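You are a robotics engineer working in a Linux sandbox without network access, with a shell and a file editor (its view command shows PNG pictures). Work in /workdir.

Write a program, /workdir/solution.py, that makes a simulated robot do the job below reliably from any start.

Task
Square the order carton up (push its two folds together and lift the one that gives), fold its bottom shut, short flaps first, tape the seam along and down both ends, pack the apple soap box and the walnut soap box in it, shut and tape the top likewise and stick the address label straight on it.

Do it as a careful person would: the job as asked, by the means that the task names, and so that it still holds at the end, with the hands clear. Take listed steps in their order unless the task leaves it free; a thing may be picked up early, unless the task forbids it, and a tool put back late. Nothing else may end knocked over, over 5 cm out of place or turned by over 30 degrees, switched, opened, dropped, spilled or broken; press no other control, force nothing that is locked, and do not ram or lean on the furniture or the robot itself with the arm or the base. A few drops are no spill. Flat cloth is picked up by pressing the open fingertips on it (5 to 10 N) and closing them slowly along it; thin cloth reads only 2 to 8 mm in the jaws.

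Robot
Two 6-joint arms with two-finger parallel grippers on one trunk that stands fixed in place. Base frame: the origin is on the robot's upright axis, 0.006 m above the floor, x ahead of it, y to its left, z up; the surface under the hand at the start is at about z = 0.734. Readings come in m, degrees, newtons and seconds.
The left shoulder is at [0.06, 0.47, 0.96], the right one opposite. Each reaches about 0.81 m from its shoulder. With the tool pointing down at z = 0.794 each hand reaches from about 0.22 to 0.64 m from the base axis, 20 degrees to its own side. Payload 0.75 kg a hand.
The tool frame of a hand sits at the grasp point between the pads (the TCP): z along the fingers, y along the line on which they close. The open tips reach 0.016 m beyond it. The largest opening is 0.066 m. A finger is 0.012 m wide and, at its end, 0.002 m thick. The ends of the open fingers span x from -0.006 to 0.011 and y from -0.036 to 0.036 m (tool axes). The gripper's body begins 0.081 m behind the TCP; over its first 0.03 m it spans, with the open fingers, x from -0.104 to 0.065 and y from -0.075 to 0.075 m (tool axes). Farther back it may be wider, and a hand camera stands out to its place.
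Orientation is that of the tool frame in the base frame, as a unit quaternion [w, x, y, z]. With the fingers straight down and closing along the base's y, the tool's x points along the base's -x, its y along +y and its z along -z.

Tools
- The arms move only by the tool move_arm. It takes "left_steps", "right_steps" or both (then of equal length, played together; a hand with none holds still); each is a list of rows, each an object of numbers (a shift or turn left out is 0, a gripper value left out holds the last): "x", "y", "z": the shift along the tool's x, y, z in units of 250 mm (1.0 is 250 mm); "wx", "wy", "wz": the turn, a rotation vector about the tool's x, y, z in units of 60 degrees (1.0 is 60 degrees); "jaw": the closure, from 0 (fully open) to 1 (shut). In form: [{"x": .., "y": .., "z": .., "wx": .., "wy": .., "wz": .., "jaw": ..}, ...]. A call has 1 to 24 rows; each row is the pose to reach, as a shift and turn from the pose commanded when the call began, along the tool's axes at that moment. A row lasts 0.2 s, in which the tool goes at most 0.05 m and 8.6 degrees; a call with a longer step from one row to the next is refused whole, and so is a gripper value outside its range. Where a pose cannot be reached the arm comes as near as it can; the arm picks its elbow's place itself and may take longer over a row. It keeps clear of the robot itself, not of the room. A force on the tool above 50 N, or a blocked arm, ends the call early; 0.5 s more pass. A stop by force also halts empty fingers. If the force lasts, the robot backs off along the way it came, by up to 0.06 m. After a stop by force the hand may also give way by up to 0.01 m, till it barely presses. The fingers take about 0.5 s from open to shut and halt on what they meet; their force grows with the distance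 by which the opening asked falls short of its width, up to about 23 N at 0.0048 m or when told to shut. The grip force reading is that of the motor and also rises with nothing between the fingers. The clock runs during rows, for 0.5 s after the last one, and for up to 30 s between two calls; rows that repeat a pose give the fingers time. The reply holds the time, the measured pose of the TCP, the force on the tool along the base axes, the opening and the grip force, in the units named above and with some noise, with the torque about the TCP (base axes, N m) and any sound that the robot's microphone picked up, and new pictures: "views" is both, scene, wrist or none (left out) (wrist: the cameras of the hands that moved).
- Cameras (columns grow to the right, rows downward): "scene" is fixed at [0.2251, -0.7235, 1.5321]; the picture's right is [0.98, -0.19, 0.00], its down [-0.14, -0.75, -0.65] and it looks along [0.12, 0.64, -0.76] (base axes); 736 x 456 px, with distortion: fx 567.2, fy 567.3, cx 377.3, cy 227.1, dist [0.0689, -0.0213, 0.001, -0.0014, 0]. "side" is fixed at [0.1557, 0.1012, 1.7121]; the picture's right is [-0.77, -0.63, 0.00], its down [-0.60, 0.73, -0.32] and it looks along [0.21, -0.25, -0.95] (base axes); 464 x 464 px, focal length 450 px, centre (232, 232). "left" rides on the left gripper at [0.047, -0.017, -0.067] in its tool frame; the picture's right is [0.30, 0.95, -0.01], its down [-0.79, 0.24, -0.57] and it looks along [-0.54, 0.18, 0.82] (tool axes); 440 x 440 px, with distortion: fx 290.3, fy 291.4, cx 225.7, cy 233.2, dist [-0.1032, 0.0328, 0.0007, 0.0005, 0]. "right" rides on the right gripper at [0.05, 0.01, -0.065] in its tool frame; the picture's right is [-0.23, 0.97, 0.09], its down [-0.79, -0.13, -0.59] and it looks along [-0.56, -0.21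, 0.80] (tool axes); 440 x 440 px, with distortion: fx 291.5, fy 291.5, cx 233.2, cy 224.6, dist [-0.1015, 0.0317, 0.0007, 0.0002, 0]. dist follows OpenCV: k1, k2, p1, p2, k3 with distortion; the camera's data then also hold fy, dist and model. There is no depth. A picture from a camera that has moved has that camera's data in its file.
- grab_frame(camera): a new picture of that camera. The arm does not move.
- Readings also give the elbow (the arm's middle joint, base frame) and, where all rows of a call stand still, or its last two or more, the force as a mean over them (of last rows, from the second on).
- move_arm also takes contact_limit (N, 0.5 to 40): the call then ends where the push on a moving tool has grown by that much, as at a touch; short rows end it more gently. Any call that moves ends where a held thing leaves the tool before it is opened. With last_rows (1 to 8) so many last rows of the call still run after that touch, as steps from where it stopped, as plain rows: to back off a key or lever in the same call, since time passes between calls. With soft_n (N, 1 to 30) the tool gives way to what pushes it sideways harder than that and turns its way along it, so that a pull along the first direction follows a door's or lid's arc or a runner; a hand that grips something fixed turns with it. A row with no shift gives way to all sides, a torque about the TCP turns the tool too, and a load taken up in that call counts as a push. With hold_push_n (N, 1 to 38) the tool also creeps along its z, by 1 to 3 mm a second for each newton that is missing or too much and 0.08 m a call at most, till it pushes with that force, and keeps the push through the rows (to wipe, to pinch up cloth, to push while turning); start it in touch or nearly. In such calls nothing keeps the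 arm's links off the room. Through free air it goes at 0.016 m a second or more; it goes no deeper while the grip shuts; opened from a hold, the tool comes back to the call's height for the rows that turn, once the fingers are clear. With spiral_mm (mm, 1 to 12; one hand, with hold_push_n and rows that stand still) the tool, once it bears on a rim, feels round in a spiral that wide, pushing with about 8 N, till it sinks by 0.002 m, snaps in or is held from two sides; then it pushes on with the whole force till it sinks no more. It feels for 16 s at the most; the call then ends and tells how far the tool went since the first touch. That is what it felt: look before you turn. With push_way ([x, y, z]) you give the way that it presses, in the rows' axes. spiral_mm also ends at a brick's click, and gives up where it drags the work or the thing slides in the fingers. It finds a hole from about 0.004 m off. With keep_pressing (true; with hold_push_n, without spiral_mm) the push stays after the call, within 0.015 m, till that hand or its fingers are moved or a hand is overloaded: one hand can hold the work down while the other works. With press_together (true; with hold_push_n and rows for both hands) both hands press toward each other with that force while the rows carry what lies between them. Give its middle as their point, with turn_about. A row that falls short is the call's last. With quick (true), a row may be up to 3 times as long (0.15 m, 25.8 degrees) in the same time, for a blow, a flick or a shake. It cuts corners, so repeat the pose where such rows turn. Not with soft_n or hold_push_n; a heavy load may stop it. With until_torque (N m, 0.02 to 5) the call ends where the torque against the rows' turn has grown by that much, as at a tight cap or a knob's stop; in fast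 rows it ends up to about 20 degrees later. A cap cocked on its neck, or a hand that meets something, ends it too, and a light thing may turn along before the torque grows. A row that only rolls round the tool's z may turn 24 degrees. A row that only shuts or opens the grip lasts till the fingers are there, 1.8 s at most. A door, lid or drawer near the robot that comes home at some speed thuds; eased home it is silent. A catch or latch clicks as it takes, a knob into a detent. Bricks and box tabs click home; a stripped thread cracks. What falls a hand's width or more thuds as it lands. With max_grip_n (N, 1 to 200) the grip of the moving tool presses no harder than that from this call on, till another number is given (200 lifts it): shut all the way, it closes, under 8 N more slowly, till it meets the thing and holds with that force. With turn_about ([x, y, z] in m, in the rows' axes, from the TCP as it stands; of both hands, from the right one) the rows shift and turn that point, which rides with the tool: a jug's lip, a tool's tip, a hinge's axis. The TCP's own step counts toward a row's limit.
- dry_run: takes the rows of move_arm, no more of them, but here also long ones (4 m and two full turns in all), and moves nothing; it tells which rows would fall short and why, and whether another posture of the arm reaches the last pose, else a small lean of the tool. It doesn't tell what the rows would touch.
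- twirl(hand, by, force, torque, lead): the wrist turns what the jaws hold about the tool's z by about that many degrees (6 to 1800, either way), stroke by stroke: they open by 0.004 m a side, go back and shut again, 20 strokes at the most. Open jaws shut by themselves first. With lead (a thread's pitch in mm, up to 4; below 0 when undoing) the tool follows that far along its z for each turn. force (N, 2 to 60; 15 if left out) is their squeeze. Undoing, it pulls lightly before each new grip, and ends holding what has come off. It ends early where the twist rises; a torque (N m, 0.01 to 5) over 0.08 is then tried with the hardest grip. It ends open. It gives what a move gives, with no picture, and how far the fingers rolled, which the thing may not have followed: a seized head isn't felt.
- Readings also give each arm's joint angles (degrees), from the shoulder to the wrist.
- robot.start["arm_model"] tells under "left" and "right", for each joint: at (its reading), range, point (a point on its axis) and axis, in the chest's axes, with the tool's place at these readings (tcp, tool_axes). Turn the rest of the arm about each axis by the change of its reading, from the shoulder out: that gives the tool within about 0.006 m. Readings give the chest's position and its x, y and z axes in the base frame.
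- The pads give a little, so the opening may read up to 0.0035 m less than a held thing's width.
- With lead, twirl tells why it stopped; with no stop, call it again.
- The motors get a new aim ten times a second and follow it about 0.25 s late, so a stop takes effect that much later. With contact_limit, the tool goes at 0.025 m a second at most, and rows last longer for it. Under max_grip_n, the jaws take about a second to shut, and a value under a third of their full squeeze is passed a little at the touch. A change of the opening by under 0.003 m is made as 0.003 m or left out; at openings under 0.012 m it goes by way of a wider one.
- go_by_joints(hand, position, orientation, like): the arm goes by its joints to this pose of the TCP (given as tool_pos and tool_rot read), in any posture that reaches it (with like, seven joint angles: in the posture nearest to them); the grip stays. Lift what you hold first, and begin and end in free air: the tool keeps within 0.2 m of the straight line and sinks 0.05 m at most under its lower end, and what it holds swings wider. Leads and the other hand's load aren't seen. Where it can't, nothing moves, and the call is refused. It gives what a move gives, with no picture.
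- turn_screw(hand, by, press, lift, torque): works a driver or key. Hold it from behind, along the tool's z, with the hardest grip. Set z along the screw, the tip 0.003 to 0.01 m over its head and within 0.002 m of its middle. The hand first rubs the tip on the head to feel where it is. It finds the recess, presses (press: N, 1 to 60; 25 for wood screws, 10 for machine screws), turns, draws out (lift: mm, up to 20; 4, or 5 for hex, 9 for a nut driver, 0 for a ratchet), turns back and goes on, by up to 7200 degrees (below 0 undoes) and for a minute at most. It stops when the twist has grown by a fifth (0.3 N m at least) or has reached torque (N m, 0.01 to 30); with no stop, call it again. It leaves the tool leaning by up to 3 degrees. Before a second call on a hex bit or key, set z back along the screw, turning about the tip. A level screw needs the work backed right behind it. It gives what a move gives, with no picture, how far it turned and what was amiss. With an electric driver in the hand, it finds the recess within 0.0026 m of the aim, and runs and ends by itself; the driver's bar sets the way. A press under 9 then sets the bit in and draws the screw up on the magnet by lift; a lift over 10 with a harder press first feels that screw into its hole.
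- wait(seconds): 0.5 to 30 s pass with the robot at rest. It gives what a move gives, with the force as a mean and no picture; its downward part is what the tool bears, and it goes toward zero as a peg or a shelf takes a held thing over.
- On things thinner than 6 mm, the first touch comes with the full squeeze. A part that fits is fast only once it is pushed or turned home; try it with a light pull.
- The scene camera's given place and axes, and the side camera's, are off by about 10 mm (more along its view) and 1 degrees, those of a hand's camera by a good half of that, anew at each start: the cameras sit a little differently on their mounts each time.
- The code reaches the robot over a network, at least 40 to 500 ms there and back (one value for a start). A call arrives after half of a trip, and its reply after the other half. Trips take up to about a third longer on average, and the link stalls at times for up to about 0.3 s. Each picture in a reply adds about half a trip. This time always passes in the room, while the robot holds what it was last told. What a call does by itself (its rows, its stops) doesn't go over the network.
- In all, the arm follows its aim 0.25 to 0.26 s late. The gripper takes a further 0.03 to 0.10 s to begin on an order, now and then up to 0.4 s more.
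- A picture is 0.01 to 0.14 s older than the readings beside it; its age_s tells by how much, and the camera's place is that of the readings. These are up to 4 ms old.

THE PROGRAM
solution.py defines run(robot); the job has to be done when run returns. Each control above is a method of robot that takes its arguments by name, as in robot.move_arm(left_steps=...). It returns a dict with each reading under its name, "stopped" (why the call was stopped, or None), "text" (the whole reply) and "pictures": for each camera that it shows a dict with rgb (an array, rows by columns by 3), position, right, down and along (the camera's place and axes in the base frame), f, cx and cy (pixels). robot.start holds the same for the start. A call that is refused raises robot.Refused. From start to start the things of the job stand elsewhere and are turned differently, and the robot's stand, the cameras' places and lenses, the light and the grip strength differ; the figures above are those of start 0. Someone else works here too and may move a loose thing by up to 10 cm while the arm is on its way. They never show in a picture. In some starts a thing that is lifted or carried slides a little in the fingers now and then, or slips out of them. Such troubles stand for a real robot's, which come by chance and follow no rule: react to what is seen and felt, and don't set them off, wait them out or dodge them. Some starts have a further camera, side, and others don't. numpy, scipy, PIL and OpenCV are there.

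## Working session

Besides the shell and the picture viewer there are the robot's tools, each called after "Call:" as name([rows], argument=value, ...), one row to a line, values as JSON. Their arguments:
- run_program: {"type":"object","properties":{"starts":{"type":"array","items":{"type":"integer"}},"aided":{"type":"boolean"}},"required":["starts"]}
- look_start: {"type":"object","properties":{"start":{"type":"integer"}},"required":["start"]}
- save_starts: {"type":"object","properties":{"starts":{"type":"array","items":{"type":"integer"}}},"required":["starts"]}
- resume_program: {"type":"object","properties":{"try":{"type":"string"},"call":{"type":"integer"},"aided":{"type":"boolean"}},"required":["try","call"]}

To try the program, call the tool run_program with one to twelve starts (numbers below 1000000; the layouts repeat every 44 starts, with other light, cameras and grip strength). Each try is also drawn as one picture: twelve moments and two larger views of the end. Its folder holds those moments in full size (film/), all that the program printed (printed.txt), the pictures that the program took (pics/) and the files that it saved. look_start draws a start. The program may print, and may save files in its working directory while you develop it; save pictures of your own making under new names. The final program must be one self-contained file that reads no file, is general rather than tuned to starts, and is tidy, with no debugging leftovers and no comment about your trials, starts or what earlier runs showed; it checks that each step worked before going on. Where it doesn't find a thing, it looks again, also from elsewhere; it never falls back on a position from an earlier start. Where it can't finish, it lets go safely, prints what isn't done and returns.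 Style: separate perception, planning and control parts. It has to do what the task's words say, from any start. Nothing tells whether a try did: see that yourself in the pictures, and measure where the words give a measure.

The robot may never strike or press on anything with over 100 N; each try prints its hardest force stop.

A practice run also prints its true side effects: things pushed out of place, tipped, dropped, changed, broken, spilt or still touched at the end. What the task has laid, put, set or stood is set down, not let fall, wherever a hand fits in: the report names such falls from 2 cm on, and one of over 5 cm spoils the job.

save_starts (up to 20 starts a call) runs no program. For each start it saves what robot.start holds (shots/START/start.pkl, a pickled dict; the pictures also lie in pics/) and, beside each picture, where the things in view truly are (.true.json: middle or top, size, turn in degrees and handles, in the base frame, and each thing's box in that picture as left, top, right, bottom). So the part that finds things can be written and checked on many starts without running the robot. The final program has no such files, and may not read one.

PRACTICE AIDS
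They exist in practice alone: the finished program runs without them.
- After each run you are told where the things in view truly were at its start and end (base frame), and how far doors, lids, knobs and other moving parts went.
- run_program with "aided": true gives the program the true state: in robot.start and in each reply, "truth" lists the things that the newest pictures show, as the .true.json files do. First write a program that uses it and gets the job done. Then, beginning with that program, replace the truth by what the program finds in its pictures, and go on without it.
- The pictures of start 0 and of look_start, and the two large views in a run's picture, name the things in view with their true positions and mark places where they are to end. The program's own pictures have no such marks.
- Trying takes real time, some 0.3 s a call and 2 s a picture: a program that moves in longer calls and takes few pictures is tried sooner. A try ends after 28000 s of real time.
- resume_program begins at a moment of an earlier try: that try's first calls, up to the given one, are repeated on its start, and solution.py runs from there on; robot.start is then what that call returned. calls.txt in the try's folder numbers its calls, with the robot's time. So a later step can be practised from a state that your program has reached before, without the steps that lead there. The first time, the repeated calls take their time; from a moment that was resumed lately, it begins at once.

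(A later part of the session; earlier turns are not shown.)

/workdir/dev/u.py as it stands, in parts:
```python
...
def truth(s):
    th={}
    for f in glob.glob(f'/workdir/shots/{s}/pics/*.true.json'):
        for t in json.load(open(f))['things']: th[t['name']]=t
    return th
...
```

View /workdir/pics/a.png

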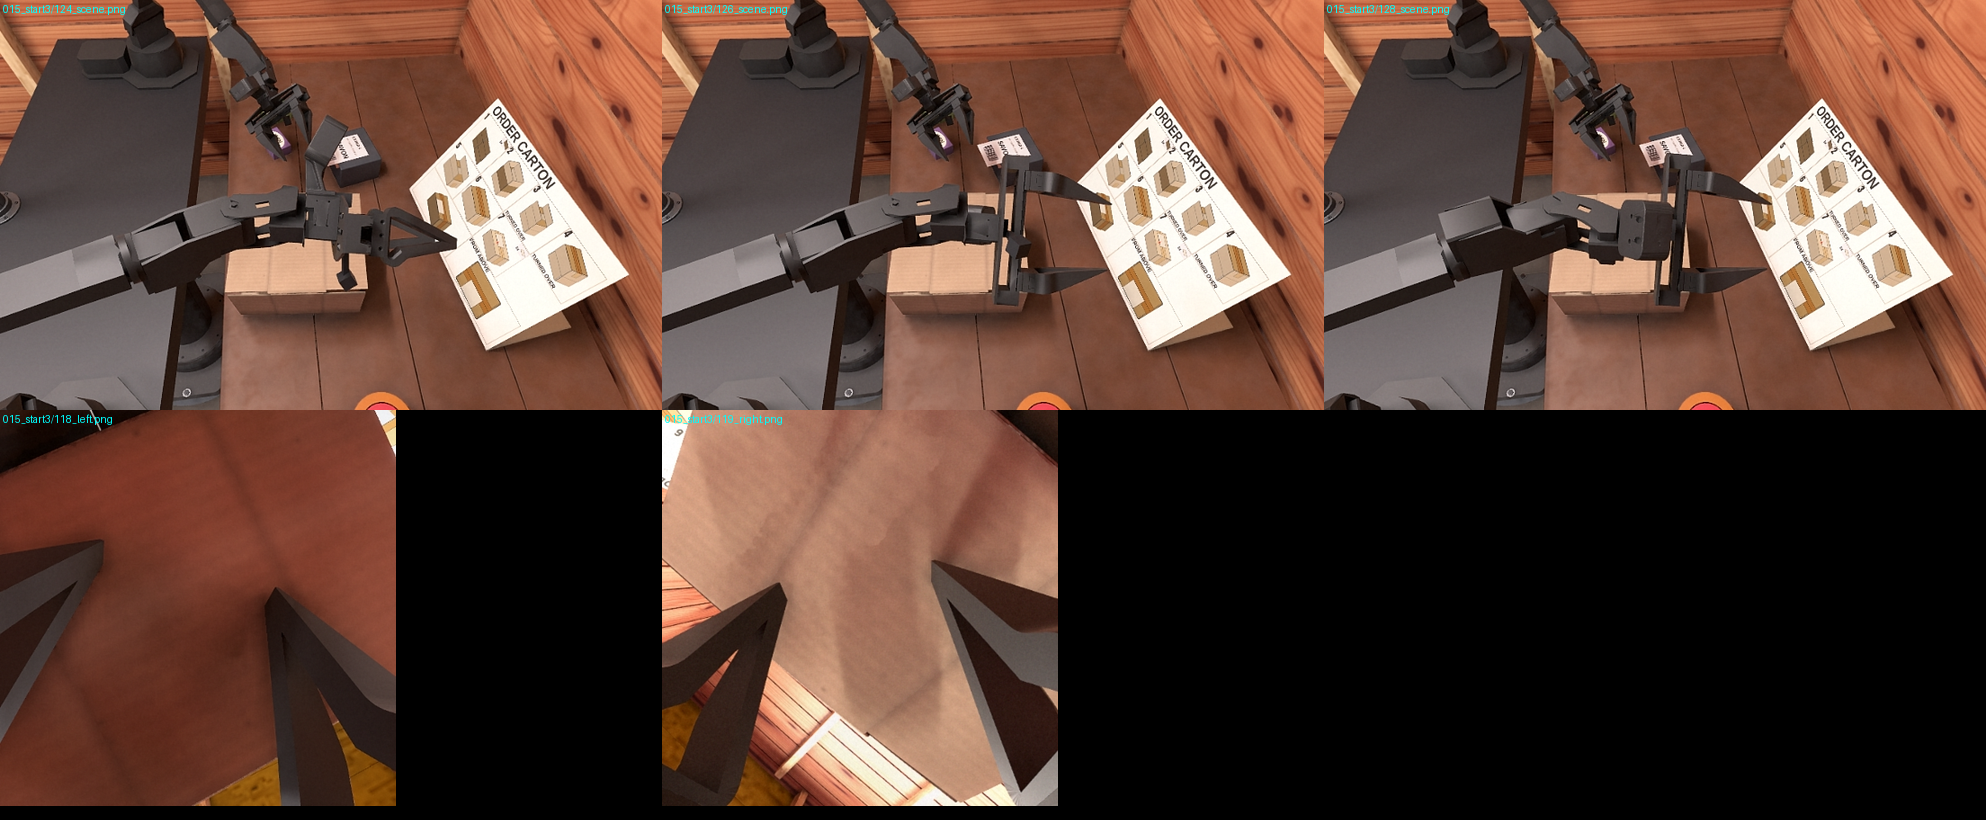

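```bash
cd /workdir; ls; ls dev runs; cat dev/base1.py
```

```text
dev
pics
runs
shots
solution.py
start0
dev:
base0.py
base1.py
mont.py
u.py

runs:
003_start5
004_start3
005_start3
006_start3
007_start3
008_start3
009_start3
010_start3
011_start3
012_start3
013_start3
014_start3
015_start3
import numpy as np, pickle, time, json
from scipy.spatial.transform import Rotation as Rot
np.set_printoptions(precision=4, suppress=True, linewidth=200)
UP=np.array([0,0,1.])
def unit(v):
    v=np.asarray(v,float); return v/np.linalg.norm(v)
def q2R(q): return Rot.from_quat([q[1],q[2],q[3],q[0]]).as_matrix()
def R2q(R):
    q=Rot.from_matrix(R).as_quat(); return [float(q[3]),float(q[0]),float(q[1]),float(q[2])]
def frame(z,y):
    z=unit(z); y=np.asarray(y,float); y=unit(y-z*(y@z)); return np.column_stack([np.cross(y,z),y,z])
def rot(axis,deg): return Rot.from_rotvec(unit(axis)*np.radians(deg)).as_matrix()
class Ctl:
    def __init__(s,robot):
        s.r=robot; s.last=robot.start; s.log=[]
        s.cmd={h:s.pose(h) for h in('left','right')}
        s.show=['order carton']; s.T={}; s.note(robot.start)
    def note(s,r):
        s.seen=set()
        for t in r.get('truth') or []:
            n=t['name'].replace('order carton ',''); s.T[n]=t; s.seen.add(n)
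    def pose(s,h): return np.array(s.last[h+'_tool_pos']),q2R(s.last[h+'_tool_rot'])
    def rep(s,hs,tag=''):
        for h in hs:
            pm,Rm=s.pose(h); p,R=s.cmd[h]
            print(tag,h[0],'at',pm.round(3),'err',((pm-p)*1e3).round(0),np.degrees(Rot.from_matrix(Rm@R.T).as_rotvec()).round(1),'F',s.last[h+'_wrist_force'],'gap',s.last[h+'_finger_gap'],'t',s.last['clock'],s.last['stopped'] or '',[ (k,v) for k,v in s.last.items() if 'sound' in k or 'heard' in k] or '')
    def joints(s,h,p,R,flip=None):
        kw={} if flip is None else dict(like=[float(x) for x in np.insert(np.degrees(ik(h,p,R,flip)),2,0)])
        s.last=s.r.go_by_joints(hand=h,position=[float(x) for x in p],orientation=R2q(R),**kw); s.cmd[h]=(np.array(p,float),R); s.rep([h],'J')
    def move(s,left=None,right=None,jaw={},step=0.04,turn=8,quiet=False,**kw):
        W={h:(w if isinstance(w,list) else [w]) for h,w in(('left',left),('right',right)) if w is not None}
        path={h:[] for h in W}; cur=dict(s.cmd)
        for i in range(max(len(w) for w in W.values())):
            tg={h:w[min(i,len(w)-1)] for h,w in W.items()}
            tg={h:(np.array(p,float),cur[h][1] if R is None else R) for h,(p,R) in tg.items()}
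            rv={h:Rot.from_matrix(cur[h][1].T@tg[h][1]).as_rotvec() for h in W}
            n=int(max(max(1,np.ceil(np.linalg.norm(tg[h][0]-cur[h][0])/step),np.ceil(np.degrees(np.linalg.norm(rv[h]))/turn)) for h in W))
            for h in W:
                p0,R0=cur[h]; path[h]+=[(p0+(tg[h][0]-p0)*k/n,R0@Rot.from_rotvec(rv[h]*k/n).as_matrix()) for k in range(1,n+1)]; cur[h]=tg[h]
        N=len(next(iter(path.values())))
        for h in W:
            q0=np.radians(np.delete(s.last[h+'_joint angles'],2))
            for k,(p,R) in enumerate(path[h]):
                qs=[ik(h,p,R,f) for f in(False,True)]
                if qs[0] is None: raise RuntimeError(f'{h} out of reach at {k}/{N} {p}')
                q=min((q0+(q-q0+np.pi)%(2*np.pi)-np.pi for q in qs),key=lambda q:abs(q-q0).sum())
                if (q<LIM[:,0]).any() or (q>LIM[:,1]).any(): raise RuntimeError(f'{h} joint limit at {k}/{N} {p} {np.degrees(q)}')
                q0=q
        for i in range(0,N,24):
            a={}
            for h in W:
                p0,A=s.cmd[h]; rows=[]
                for q,Q in path[h][i:i+24]:
                    d=A.T@(q-p0)/.25; w=np.degrees(Rot.from_matrix(A.T@Q).as_rotvec())/60
                    row=dict(zip(('x','y','z','wx','wy','wz'),map(float,[*d,*w])))
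                    if h in jaw: row['jaw']=float(jaw[h])
                    rows.append(row)
                a[h+'_steps']=rows; s.cmd[h]=(q,Q)
            s.last=s.r.move_arm(**a,**kw)
            if s.last['stopped']:
                for h in W: s.cmd[h]=s.pose(h)
                break
        if not quiet or s.last['stopped']: s.rep(W)
        return s.last
    def grip(s,h,j,n=3,**kw): return s.move(**{h:[s.cmd[h]]*n},jaw={h:j},**kw)
    def look(s,*cams):
        seen=set()
        for c in cams:
            r=s.r.grab_frame(camera=c); s.note(r); seen|=s.seen
            s.log.append(dict(cam=c,pic=r['pictures'][c],truth=r.get('truth'),read={k:v for k,v in s.last.items() if k not in('pictures','text','truth')},cmd=dict(s.cmd)))
        s.seen=seen
    def angles(s,tag=''):
        print('  >>',tag,' '.join(''.join(w[0] for w in n.replace('back','K').split())+'=%g'%s.T[n]['now'] for n in sorted(s.seen) if abs(s.T[n].get('now',0))>1),
              *[(n[:12],s.T[n]['centre'],s.T[n]['yaw'],s.T[n]['tilt']) for n in s.show if n in s.seen])
    def save(s): pickle.dump(s.log,open('log.pkl','wb'))
SIDE={'left':-1,'right':1}
LIM=np.radians([[-175,175],[-104,70],[2,178],[-175,175],[-105,126],[-175,175]])
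def Rz(a): c,s=np.cos(a),np.sin(a); return np.array([[c,-s,0],[s,c,0],[0,0,1.]])
def Ry(a): c,s=np.cos(a),np.sin(a); return np.array([[c,0,s],[0,1.,0],[-s,0,c]])
def fk(h,q):
    s=SIDE[h]; S=np.array([.06,-.47*s,.96]); A=Rz(s*q[0]); e=S+A@Ry(q[1])@[.06,0,.3]; B=A@Ry(q[1]+q[2]); w=e+.3*B[:,2]
    R=B@Rz(s*q[3])@Ry(q[4])@Rz(s*q[5]); return w+.2*R[:,2],R
def ik(h,p,R,flip=False):
    s=SIDE[h]; d=p-.2*R[:,2]-[.06,-.47*s,.96]; a=np.arctan2(d[1],d[0]); r=np.hypot(d[0],d[1]); L=np.hypot(r,d[2]); U=np.hypot(.06,.3)
    ce=(L*L-U*U-.09)/(2*U*.3)
    if abs(ce)>1: return None
    el=np.arccos(ce); up=np.arctan2(r,d[2])-np.arctan2(.3*np.sin(el),U+.3*ce); q1=up-np.arctan2(.06,.3); q2=up+el-q1
    M=(Rz(a)@Ry(q1+q2)).T@R; g=-1 if flip else 1
    return np.array([s*a,q1,q2,s*np.arctan2(g*M[1,2],g*M[0,2]),g*np.arccos(np.clip(M[2,2],-1,1)),s*np.arctan2(g*M[2,1],-g*M[2,0])])
```

```bash
cd /workdir; cat dev/u.py dev/mont.py; sed -n '/^def run/,$p' solution.py; cat runs/015_start3/calls.txt | tail -30
```

```text
import numpy as np, cv2, json, pickle, glob
np.set_printoptions(precision=4, suppress=True, linewidth=200)
def K(c): return np.array([[c['f'],0,c['cx']],[0,c.get('fy',c['f']),c['cy']],[0,0,1.]])
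def ray(c,uv):
    n=cv2.undistortPoints(np.array(uv,float).reshape(-1,1,2),K(c),np.array(c.get('dist',[0]*5),float)).reshape(-1,2)
    return n[:,:1]*np.array(c['right'])+n[:,1:]*np.array(c['down'])+np.array(c['along'])
def onz(c,uv,z):
    d=ray(c,uv); p=np.array(c['position']); return p+d*((z-p[2])/d[:,2:])
def truth(s):
    th={}
    for f in glob.glob(f'/workdir/shots/{s}/pics/*.true.json'):
        for t in json.load(open(f))['things']: th[t['name']]=t
    return th
def start(s): return pickle.load(open(f'/workdir/shots/{s}/start.pkl','rb'))
import sys,glob
from PIL import Image, ImageDraw
# mont.py out cols scale files...
out,cols,sc=sys.argv[1],int(sys.argv[2]),float(sys.argv[3]); fs=sys.argv[4:]
ims=[]
for f in fs:
    crop=None
    if '@' in f: f,c=f.split('@'); crop=tuple(map(int,c.split(',')))
    im=Image.open(f).convert('RGB')
    if crop: im=im.crop(crop)
    im=im.resize((int(im.width*sc),int(im.height*sc)),Image.LANCZOS); ImageDraw.Draw(im).text((3,3),'/'.join(f.split('/')[-3::2]),fill=(0,255,255)); ims.append(im)
w=max(i.width for i in ims);h=max(i.height for i in ims)
W=Image.new('RGB',(w*min(cols,len(ims)),h*((len(ims)+cols-1)//cols)))
for k,i in enumerate(ims): W.paste(i,(w*(k%cols),h*(k//cols)))
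W.save('/workdir/pics/'+out+'.png')
def run(robot):
    c=Ctl(robot); c.look('left','right'); zt=0.737
    for h,e,w in(('left',[11,17,-12],[1.5,.5,1.5]),('right',[5,-15,-2],[-.2,.7,-2.4])):
        p,R=c.pose(h); c.cmd[h]=(p-np.array(e)*1e-3,Rot.from_rotvec(-np.radians(w)).as_matrix()@R)
    ey=np.array([0,1.,0])
    for k in range(3):
        c.move(left=(c.cmd['left'][0]+UP*.015,None),right=(c.cmd['right'][0]+UP*.015,None),step=.003); c.look('left','right','scene'); c.angles()
    c.move(left=(c.cmd['left'][0]+ey*.06,None),right=(c.cmd['right'][0]-ey*.06,None),step=.01,quiet=True)
    c.move(left=(c.cmd['left'][0]+UP*.1,None),right=(c.cmd['right'][0]+UP*.1,None),quiet=True)
    cam=robot.start['pictures'].get('scene') or c.log[-1]['pic']; a=cam['along']; p=cam['position']+a*.42
    z=np.array(cam['right']); p=p+z*.1
    for y in (a,np.cross(a,z),-np.cross(a,z)):
        c.joints('right',p,frame(z,y)); c.look('scene')
    c.joints('right',p-z*.1-a*.08,frame(-a+z*.0,np.cross(a,z))); c.look('scene')
    c.save()
75 109.6 s move_arm
76 109.7 s grab_frame
77 109.8 s grab_frame
78 112.2 s go_by_joints
79 114.5 s go_by_joints
80 115.5 s move_arm
81 117.2 s move_arm
82 117.3 s grab_frame
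83 117.5 s grab_frame
84 117.6 s grab_frame
85 119.4 s move_arm
86 119.5 s grab_frame
87 119.6 s grab_frame
88 119.7 s grab_frame
89 121.5 s move_arm
90 121.6 s grab_frame
91 121.7 s grab_frame
92 121.8 s grab_frame
93 123.6 s move_arm
94 123.7 s grab_frame
95 123.8 s grab_frame
96 124.0 s grab_frame
97 125.8 s move_arm
98 126.9 s move_arm
99 129.6 s go_by_joints
100 129.7 s grab_frame
101 131.7 s go_by_joints
102 131.8 s grab_frame
103 136.1 s go_by_joints
104 136.1 s grab_frame
```

View /workdir/start0/pics/000_scene.png

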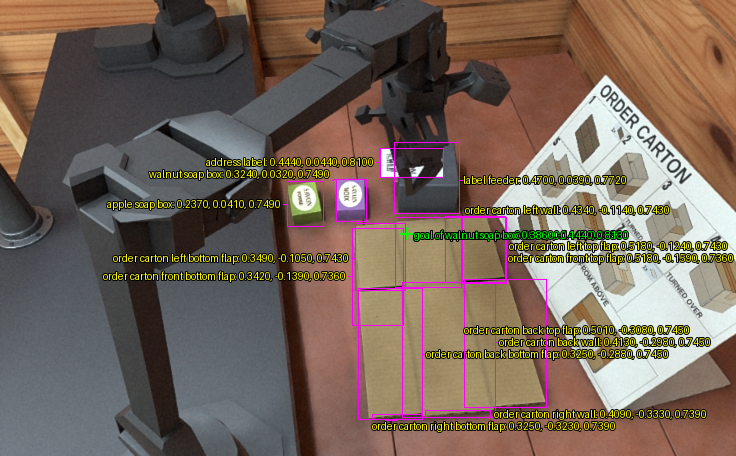

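View /workdir/runs/015_start3/film.png

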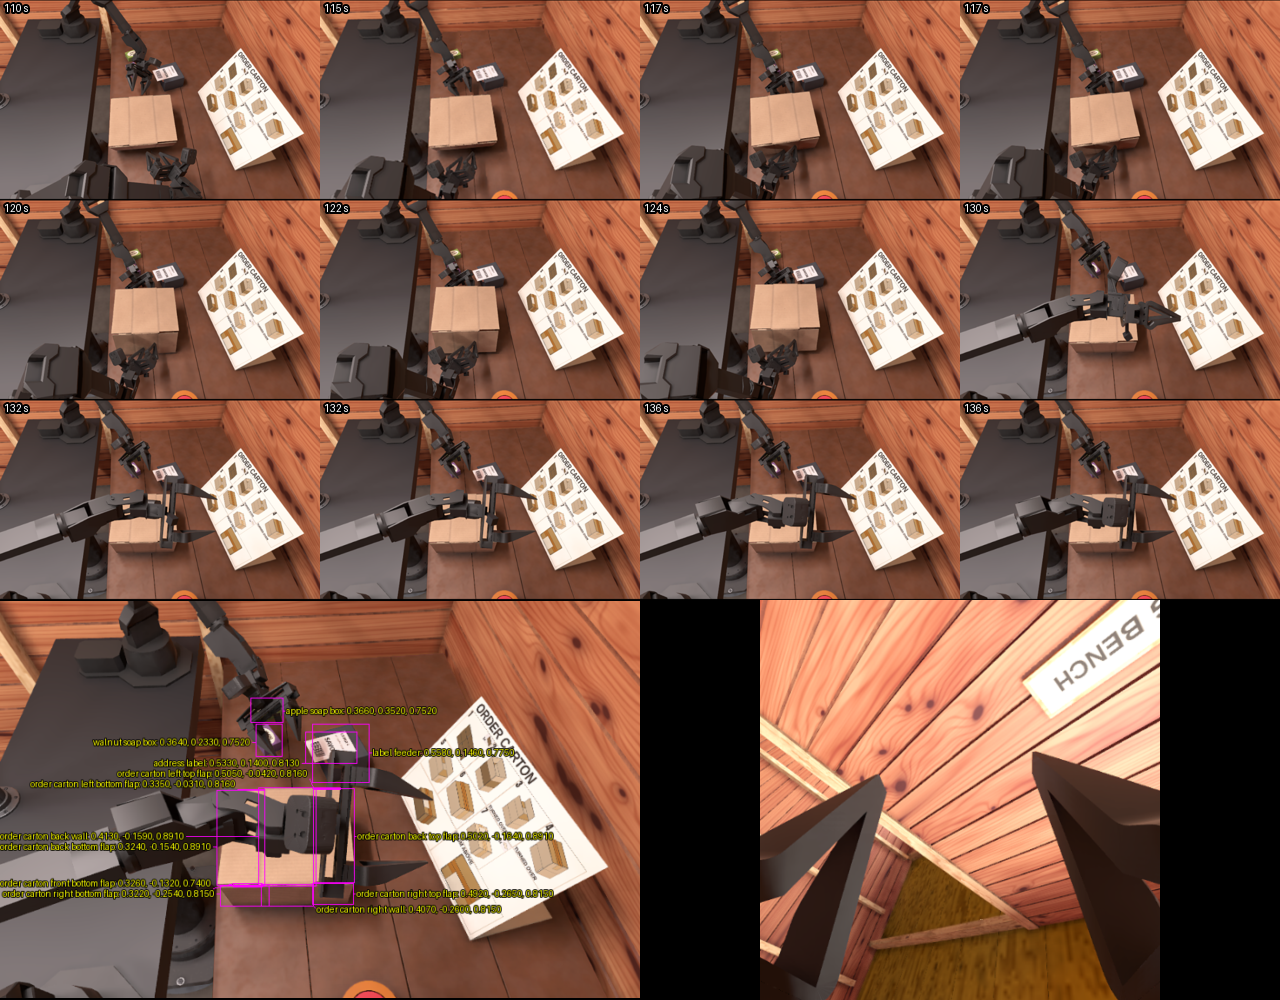

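```bash
cd /workdir; python3 -c "
import sys; sys.path.insert(0,'dev')
from u import *
for n,t in truth(3).items(): print(t)
"; python3 dev/mont.py hand 3 0.8 runs/015_start3/pics/124_scene.png runs/015_start3/pics/126_scene.png runs/015_start3/pics/128_scene.png
```

```text
{'name': 'order carton', 'centre': [0.403, -0.085, 0.739], 'size': [0.22, 0.101, 0.004], 'yaw': -82.0, 'tilt': 0, 'foot_top_z': [0.737, 0.741], 'box': [64, -17, 81, 88]}
{'name': 'apple soap box', 'centre': [0.366, 0.352, 0.752], 'size': [0.08, 0.054, 0.03], 'yaw': -157.0, 'tilt': 0, 'foot_top_z': [0.737, 0.767], 'box': [319, 88, 387, 166]}
{'name': 'order carton inside', 'top': [0.359, -0.091, 0.816], 'size': [0.208, 0.138], 'yaw': -82.0}
{'name': 'walnut soap box', 'centre': [0.364, 0.217, 0.752], 'size': [0.08, 0.054, 0.03], 'yaw': 119.0, 'tilt': 0, 'foot_top_z': [0.737, 0.767], 'box': [203, 48, 284, 116]}
{'name': 'address label', 'centre': [0.533, 0.14, 0.813], 'size': [0.076, 0.114, 0.0], 'yaw': -75.0, 'tilt': 0, 'foot_top_z': [0.812, 0.813], 'box': [98, 165, 164, 249]}
{'name': 'order carton left bottom flap', 'centre': [0.314, -0.062, 0.746], 'handles': [[0.288, -0.09, 0.747]], 'moves': 'turns', 'axis': [0.14, -0.99, 0.03], 'pivot': [0.352, -0.057, 0.746], 'now': 0.0, 'shut_open': [90.0, 0.0], 'box': [48, -17, 68, -11]}
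{'name': 'order carton left wall', 'centre': [0.398, -0.05, 0.746], 'moves': 'turns', 'axis': [-0.99, -0.14, 0.0], 'pivot': [0.409, -0.124, 0.747], 'now': 2.0, 'shut_open': [90.0, 0.0], 'box': [-17, -17, 79, 88]}
{'name': 'order carton front bottom flap', 'centre': [0.316, -0.098, 0.739], 'handles': [[0.281, -0.067, 0.739]], 'moves': 'turns', 'axis': [-0.14, 0.99, 0.0], 'pivot': [0.353, -0.092, 0.739], 'now': 0.0, 'shut_open': [90.0, 0.0]}
{'name': 'order carton left top flap', 'centre': [0.482, -0.038, 0.746], 'handles': [[0.512, -0.033, 0.746]], 'moves': 'turns', 'axis': [-0.14, 0.99, -0.03], 'pivot': [0.445, -0.043, 0.746], 'now': 0.0, 'shut_open': [90.0, 0.0], 'box': [-18, 64, 79, 146]}
{'name': 'order carton front top flap', 'centre': [0.491, -0.072, 0.739], 'handles': [[0.521, -0.068, 0.739]], 'moves': 'turns', 'axis': [0.14, -0.99, 0.0], 'pivot': [0.454, -0.077, 0.739], 'now': 0.0, 'shut_open': [90.0, 0.0], 'box': [-2, 87, 80, 147]}
{'name': 'order carton back bottom flap', 'centre': [0.337, -0.246, 0.748], 'handles': [[0.313, -0.285, 0.748]], 'moves': 'turns', 'axis': [0.14, -0.99, 0.0], 'pivot': [0.375, -0.24, 0.748], 'now': 0.0, 'shut_open': [90.0, 0.0]}
{'name': 'order carton back wall', 'centre': [0.425, -0.233, 0.748], 'moves': 'turns', 'axis': [-0.99, -0.14, 0.0], 'pivot': [0.441, -0.342, 0.746], 'now': 178.0, 'shut_open': [90.0, 0.0]}
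{'name': 'label feeder', 'centre': [0.558, 0.146, 0.775], 'size': [0.12, 0.118, 0.075], 'yaw': -75.0, 'tilt': 0, 'foot_top_z': [0.737, 0.812], 'box': [87, 162, 190, 264]}
{'name': 'order carton right bottom flap', 'centre': [0.346, -0.28, 0.742], 'handles': [[0.313, -0.261, 0.741]], 'moves': 'turns', 'axis': [-0.14, 0.99, -0.03], 'pivot': [0.384, -0.275, 0.742], 'now': -0.0, 'shut_open': [90.0, 0.0]}
{'name': 'order carton right wall', 'centre': [0.43, -0.268, 0.742], 'moves': 'turns', 'axis': [-0.99, -0.14, 0.0], 'pivot': [0.419, -0.194, 0.741], 'now': 2.0, 'shut_open': [90.0, 0.0]}
{'name': 'order carton back top flap', 'centre': [0.513, -0.22, 0.748], 'handles': [[0.542, -0.216, 0.748]], 'moves': 'turns', 'axis': [-0.14, 0.99, 0.0], 'pivot': [0.475, -0.226, 0.748], 'now': 0.0, 'shut_open': [90.0, 0.0]}
```

```bash
cd /workdir; python3 dev/mont.py hand 2 1.0 runs/015_start3/pics/124_scene.png@100,60,620,400 runs/015_start3/pics/126_scene.png@100,60,620,400 runs/015_start3/pics/128_scene.png@100,60,620,400; python3 dev/mont.py gun 3 1.0 runs/003_start5/pics/002_right.png runs/003_start5/pics/004_right.png runs/003_start5/pics/006_right.png runs/003_start5/pics/010_right.png runs/003_start5/pics/012_right.png runs/003_start5/pics/016_right.png; ls runs/003_start5/pics | head -50
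```

```text
000_left.json
000_left.png
000_right.json
000_right.png
000_scene.json
000_scene.png
000_side.json
000_side.png
002_right.json
002_right.png
004_right.json
004_right.png
007_right.json
007_right.png
010_right.json
010_right.png
012_right.json
012_right.png
016_right.json
016_right.png
020_right.json
020_right.png
022_right.json
022_right.png
025_right.json
025_right.png
027_right.json
027_right.png
029_right.json
029_right.png
032_right.json
032_right.png
033_scene.json
033_scene.png
034_side.json
034_side.pngTraceback (most recent call last):
  File "/workdir/dev/mont.py", line 9, in <module>
    im=Image.open(f).convert('RGB')
       ~~~~~~~~~~^^^
    fp = builtins.open(filename, "rb")
FileNotFoundError: [Errno 2] No such file or directory: 'runs/003_start5/pics/006_right.png'
```

View /workdir/pics/hand.png

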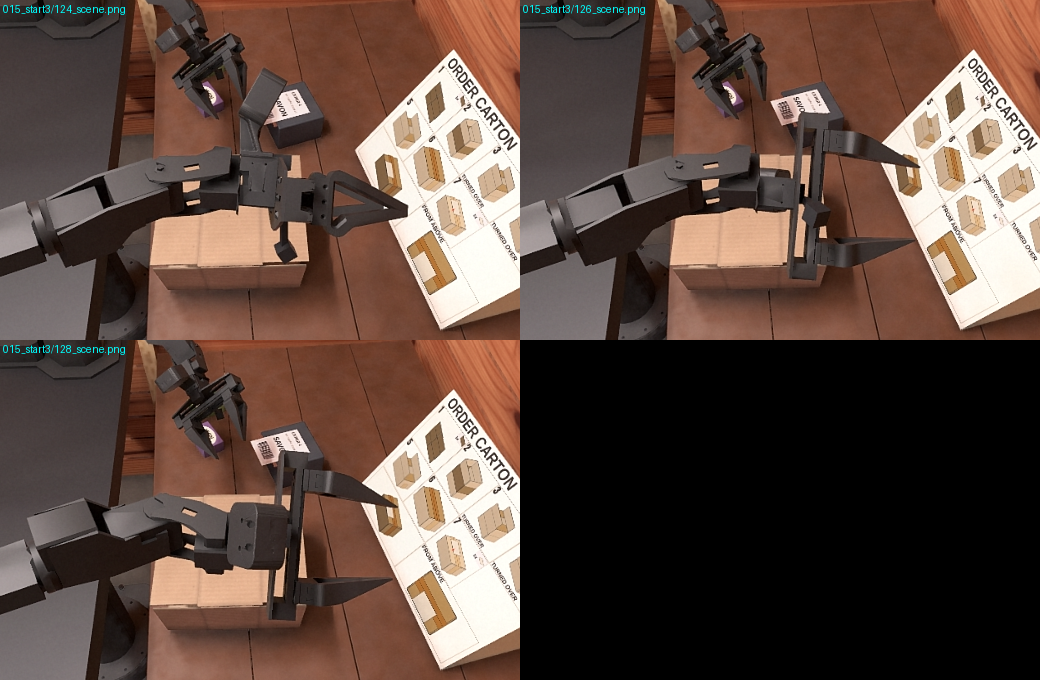

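View /workdir/pics/gun.png

```text
The path /workdir/pics/gun.png does not exist. Please provide a valid path.
```

```bash
cd /workdir; python3 dev/mont.py gun 3 1.0 runs/003_start5/pics/002_right.png runs/003_start5/pics/004_right.png runs/003_start5/pics/007_right.png runs/003_start5/pics/010_right.png runs/003_start5/pics/012_right.png runs/003_start5/pics/016_right.png; python3 dev/mont.py leaf 3 1.0 runs/003_start5/pics/020_right.png runs/003_start5/pics/022_right.png runs/003_start5/pics/025_right.png runs/003_start5/pics/027_right.png runs/003_start5/pics/029_right.png runs/003_start5/pics/032_right.png; cat runs/003_start5/printed.txt | head -40
```

```text
['Refused', 'start']
right cmd [ 0.42 -0.5   0.98] err [-0.0046  0.0013 -0.0017] [0.5 0.6 0. ] None [-5.2, 0.3, -1.5] [-4.9, 2.0, 0.0, 103.4, 0.4, 75.3, -5.0] 2.8
clock: 2.8
left_tool_pos: [0.3712, 0.1907, 0.9998]
left_tool_rot: [-0.006, 0.002, 1.0, 0.005]
left_wrist_force: [0.0, -0.2, 0.6]
left_ft_torque: [0.02, -0.02, 0.03]
left_finger_gap: 0.0659
left_gripper_force: 0.1
left_joint angles: [41.9, 12.7, 0.0, 85.0, 0.0, 83.2, 41.7]
left_elbow: [0.152, 0.3869, 1.2399]
right_tool_pos: [0.4154, -0.4987, 0.9783]
right_tool_rot: [-0.005, 0.0, 1.0, 0.004]
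right_wrist_force: [-5.2, 0.3, -1.5]
right_ft_torque: [-0.07, 0.15, 0.02]
right_finger_gap: 0.0659
right_gripper_force: 0.1
right_joint angles: [-4.9, 2.0, 0.0, 103.4, 0.4, 75.3, -5.0]
right_elbow: [0.1298, -0.476, 1.258]
right joints allow a turn about the tool's z of: [180.0, -170.0]
chest position: [-0.0, 0.0001, 0.96]
chest axes: [[1.0, 0.0, 0.0], [0.0, 1.0, 0.0], [0.0, 0.0, 1.0]]
dict_keys(['stopped', 'text', 'clock', 'left_tool_pos', 'left_tool_rot', 'left_wrist_force', 'left_ft_torque', 'left_finger_gap', 'left_gripper_force', 'left_joint angles', 'left_elbow', 'right_tool_pos', 'right_tool_rot', 'right_wrist_force', 'right_ft_torque', 'right_finger_gap', 'right_gripper_force', 'right_joint angles', 'right_elbow', "right joints allow a turn about the tool's z of", 'chest position', 'chest axes', 'truth', 'pictures'])
taken dict_keys(['stopped', 'text', 'taken', 'truth', 'pictures'])
[{'name': 'apple soap box', 'centre': [0.256, 0.023, 0.749], 'size': [0.08, 0.054, 0.03], 'yaw': -175.0, 'tilt': 0, 'foot_top_z': [0.734, 0.764]}, {'name': 'walnut soap box', 'centre': [0.271, 0.278, 0.749], 'size': [0.08, 0.054, 0.03], 'yaw': -24.0, 'tilt': 0, 'foot_top_z': [0.734, 0.764]}, {'name': 'address label', 'centre': [0.446, 0.16, 0.809], 'size': [0.076, 0.114, 0.0], 'yaw': -87.0, 'tilt': 0, 'foot_top_z': [0.808, 0.81]}, {'name': 'red tape gun', 'centre': [0.387, -0.478, 0.763], 'size': [0.307, 0.125, 0.058], 'yaw': 54.0, 'tilt': 0, 'foot_top_z': [0.734, 0.792], 'handles': [[0.346, -0.564, 0.763]]}, {'name': 'label feeder', 'centre': [0.472, 0.161, 0.771], 'size': [0.12, 0.118, 0.075], 'yaw': -87.0, 'tilt': 0, 'foot_top_z': [0.734, 0.809]}]
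right cmd [ 0.44 -0.43  0.84] err [ 0.0013 -0.0021  0.0005] [ 0.8 -0.1  0.2] None [0.3, -1.3, 2.7] [5.3, 17.7, 0.0, 110.9, 1.0, 51.3, 4.4] 4.9
right cmd [ 0.45 -0.36  0.8 ] err [-0.0029 -0.0004  0.003 ] [0.6 0.3 0.2] None [-4.7, -1.8, 5.4] [15.5, 25.3, 0.0, 107.3, 0.9, 47.6, 14.6] 6.9
right cmd [ 0.43 -0.38  0.81] err [-0.0017  0.0047 -0.0042] [0.5 0.6 0.2] None [5.5, 2.2, -3.3] [14.1, 22.0, 0.0, 112.4, 0.9, 46.0, 103.2] 10.7
right cmd [ 0.43 -0.36  0.79] err [0.0021 0.0028 0.004 ] [ 1.  -0.3 -0.3] None [2.0, 0.6, 2.2] [27.6, 22.7, 0.0, 118.9, -37.3, 36.5, 103.0] 13.4
right cmd [ 0.47 -0.42  0.86] err [-0.0023  0.001   0.0006] [0.9 0.  0. ] None [-6.0, -0.5, -0.9] [6.7, 19.8, 0.0, 102.8, 1.1, 57.3, 6.1] 16.3
right cmd [ 0.52 -0.46  0.82] err [-0.0034  0.0036 -0.0007] [ 0.8  0.3 -0.3] None [-6.9, -0.5, 0.5] [1.3, 31.6, 0.0, 91.9, 1.0, 56.9, -88.9] 19.5
right cmd [ 0.47 -0.3   1.  ] err [ 0.     -0.0024 -0.0091] [0.  1.4 0.2] None [0.9, 0.6, -2.8] [22.0, 18.1, 0.0, 78.8, 0.5, 84.4, 21.7] 23.4
right cmd [ 0.62 -0.3   0.95] err [-0.0022  0.0012  0.0017] [0.7 0.2 0.1] None [0.1, -0.3, 2.2] [18.8, 21.6, 0.0, 94.7, -18.5, 16.2, 30.8] 25.7
right cmd [ 0.588 -0.3    0.87 ] err [0.0023 0.001  0.0056] [ 1.3 -0.1 -0.8] None [0.7, 1.4, 1.5] [20.2, 25.5, 0.0, 105.9, -89.3, 6.5, 104.2] 27.7
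right cmd [ 0.62 -0.2   0.95] err [-0.0023 -0.0009 -0.0004] [0.4 0.4 0.1] None [-6.9, -4.3, -0.2] [30.1, 28.9, 0.0, 82.9, -33.6, 25.1, 51.5] 30.0
right cmd [ 0.588 -0.2    0.87 ] err [0.0004 0.0016 0.0066] [ 1.  -0.1 -0.6] None [0.3, 0.1, 2.6] [32.3, 31.7, 0.0, 94.3, -65.9, 17.0, 87.7] 31.9
right cmd [ 0.62 -0.1   0.95] err [-0.0039 -0.0026 -0.001 ] [0.3 0.2 0.1] None [-7.1, -6.5, 0.5] [39.4, 40.2, 0.0, 63.2, -35.2, 37.2, 56.5] 34.2
right cmd [ 0.588 -0.1    0.87 ] err [ 0.0043 -0.0001  0.0072] [ 0.7  0.  -0.5] None [1.7, 0.5, 2.6] [41.4, 42.1, 0.0, 74.4, -51.3, 28.7, 76.8] 36.1
37.80499601364136
```

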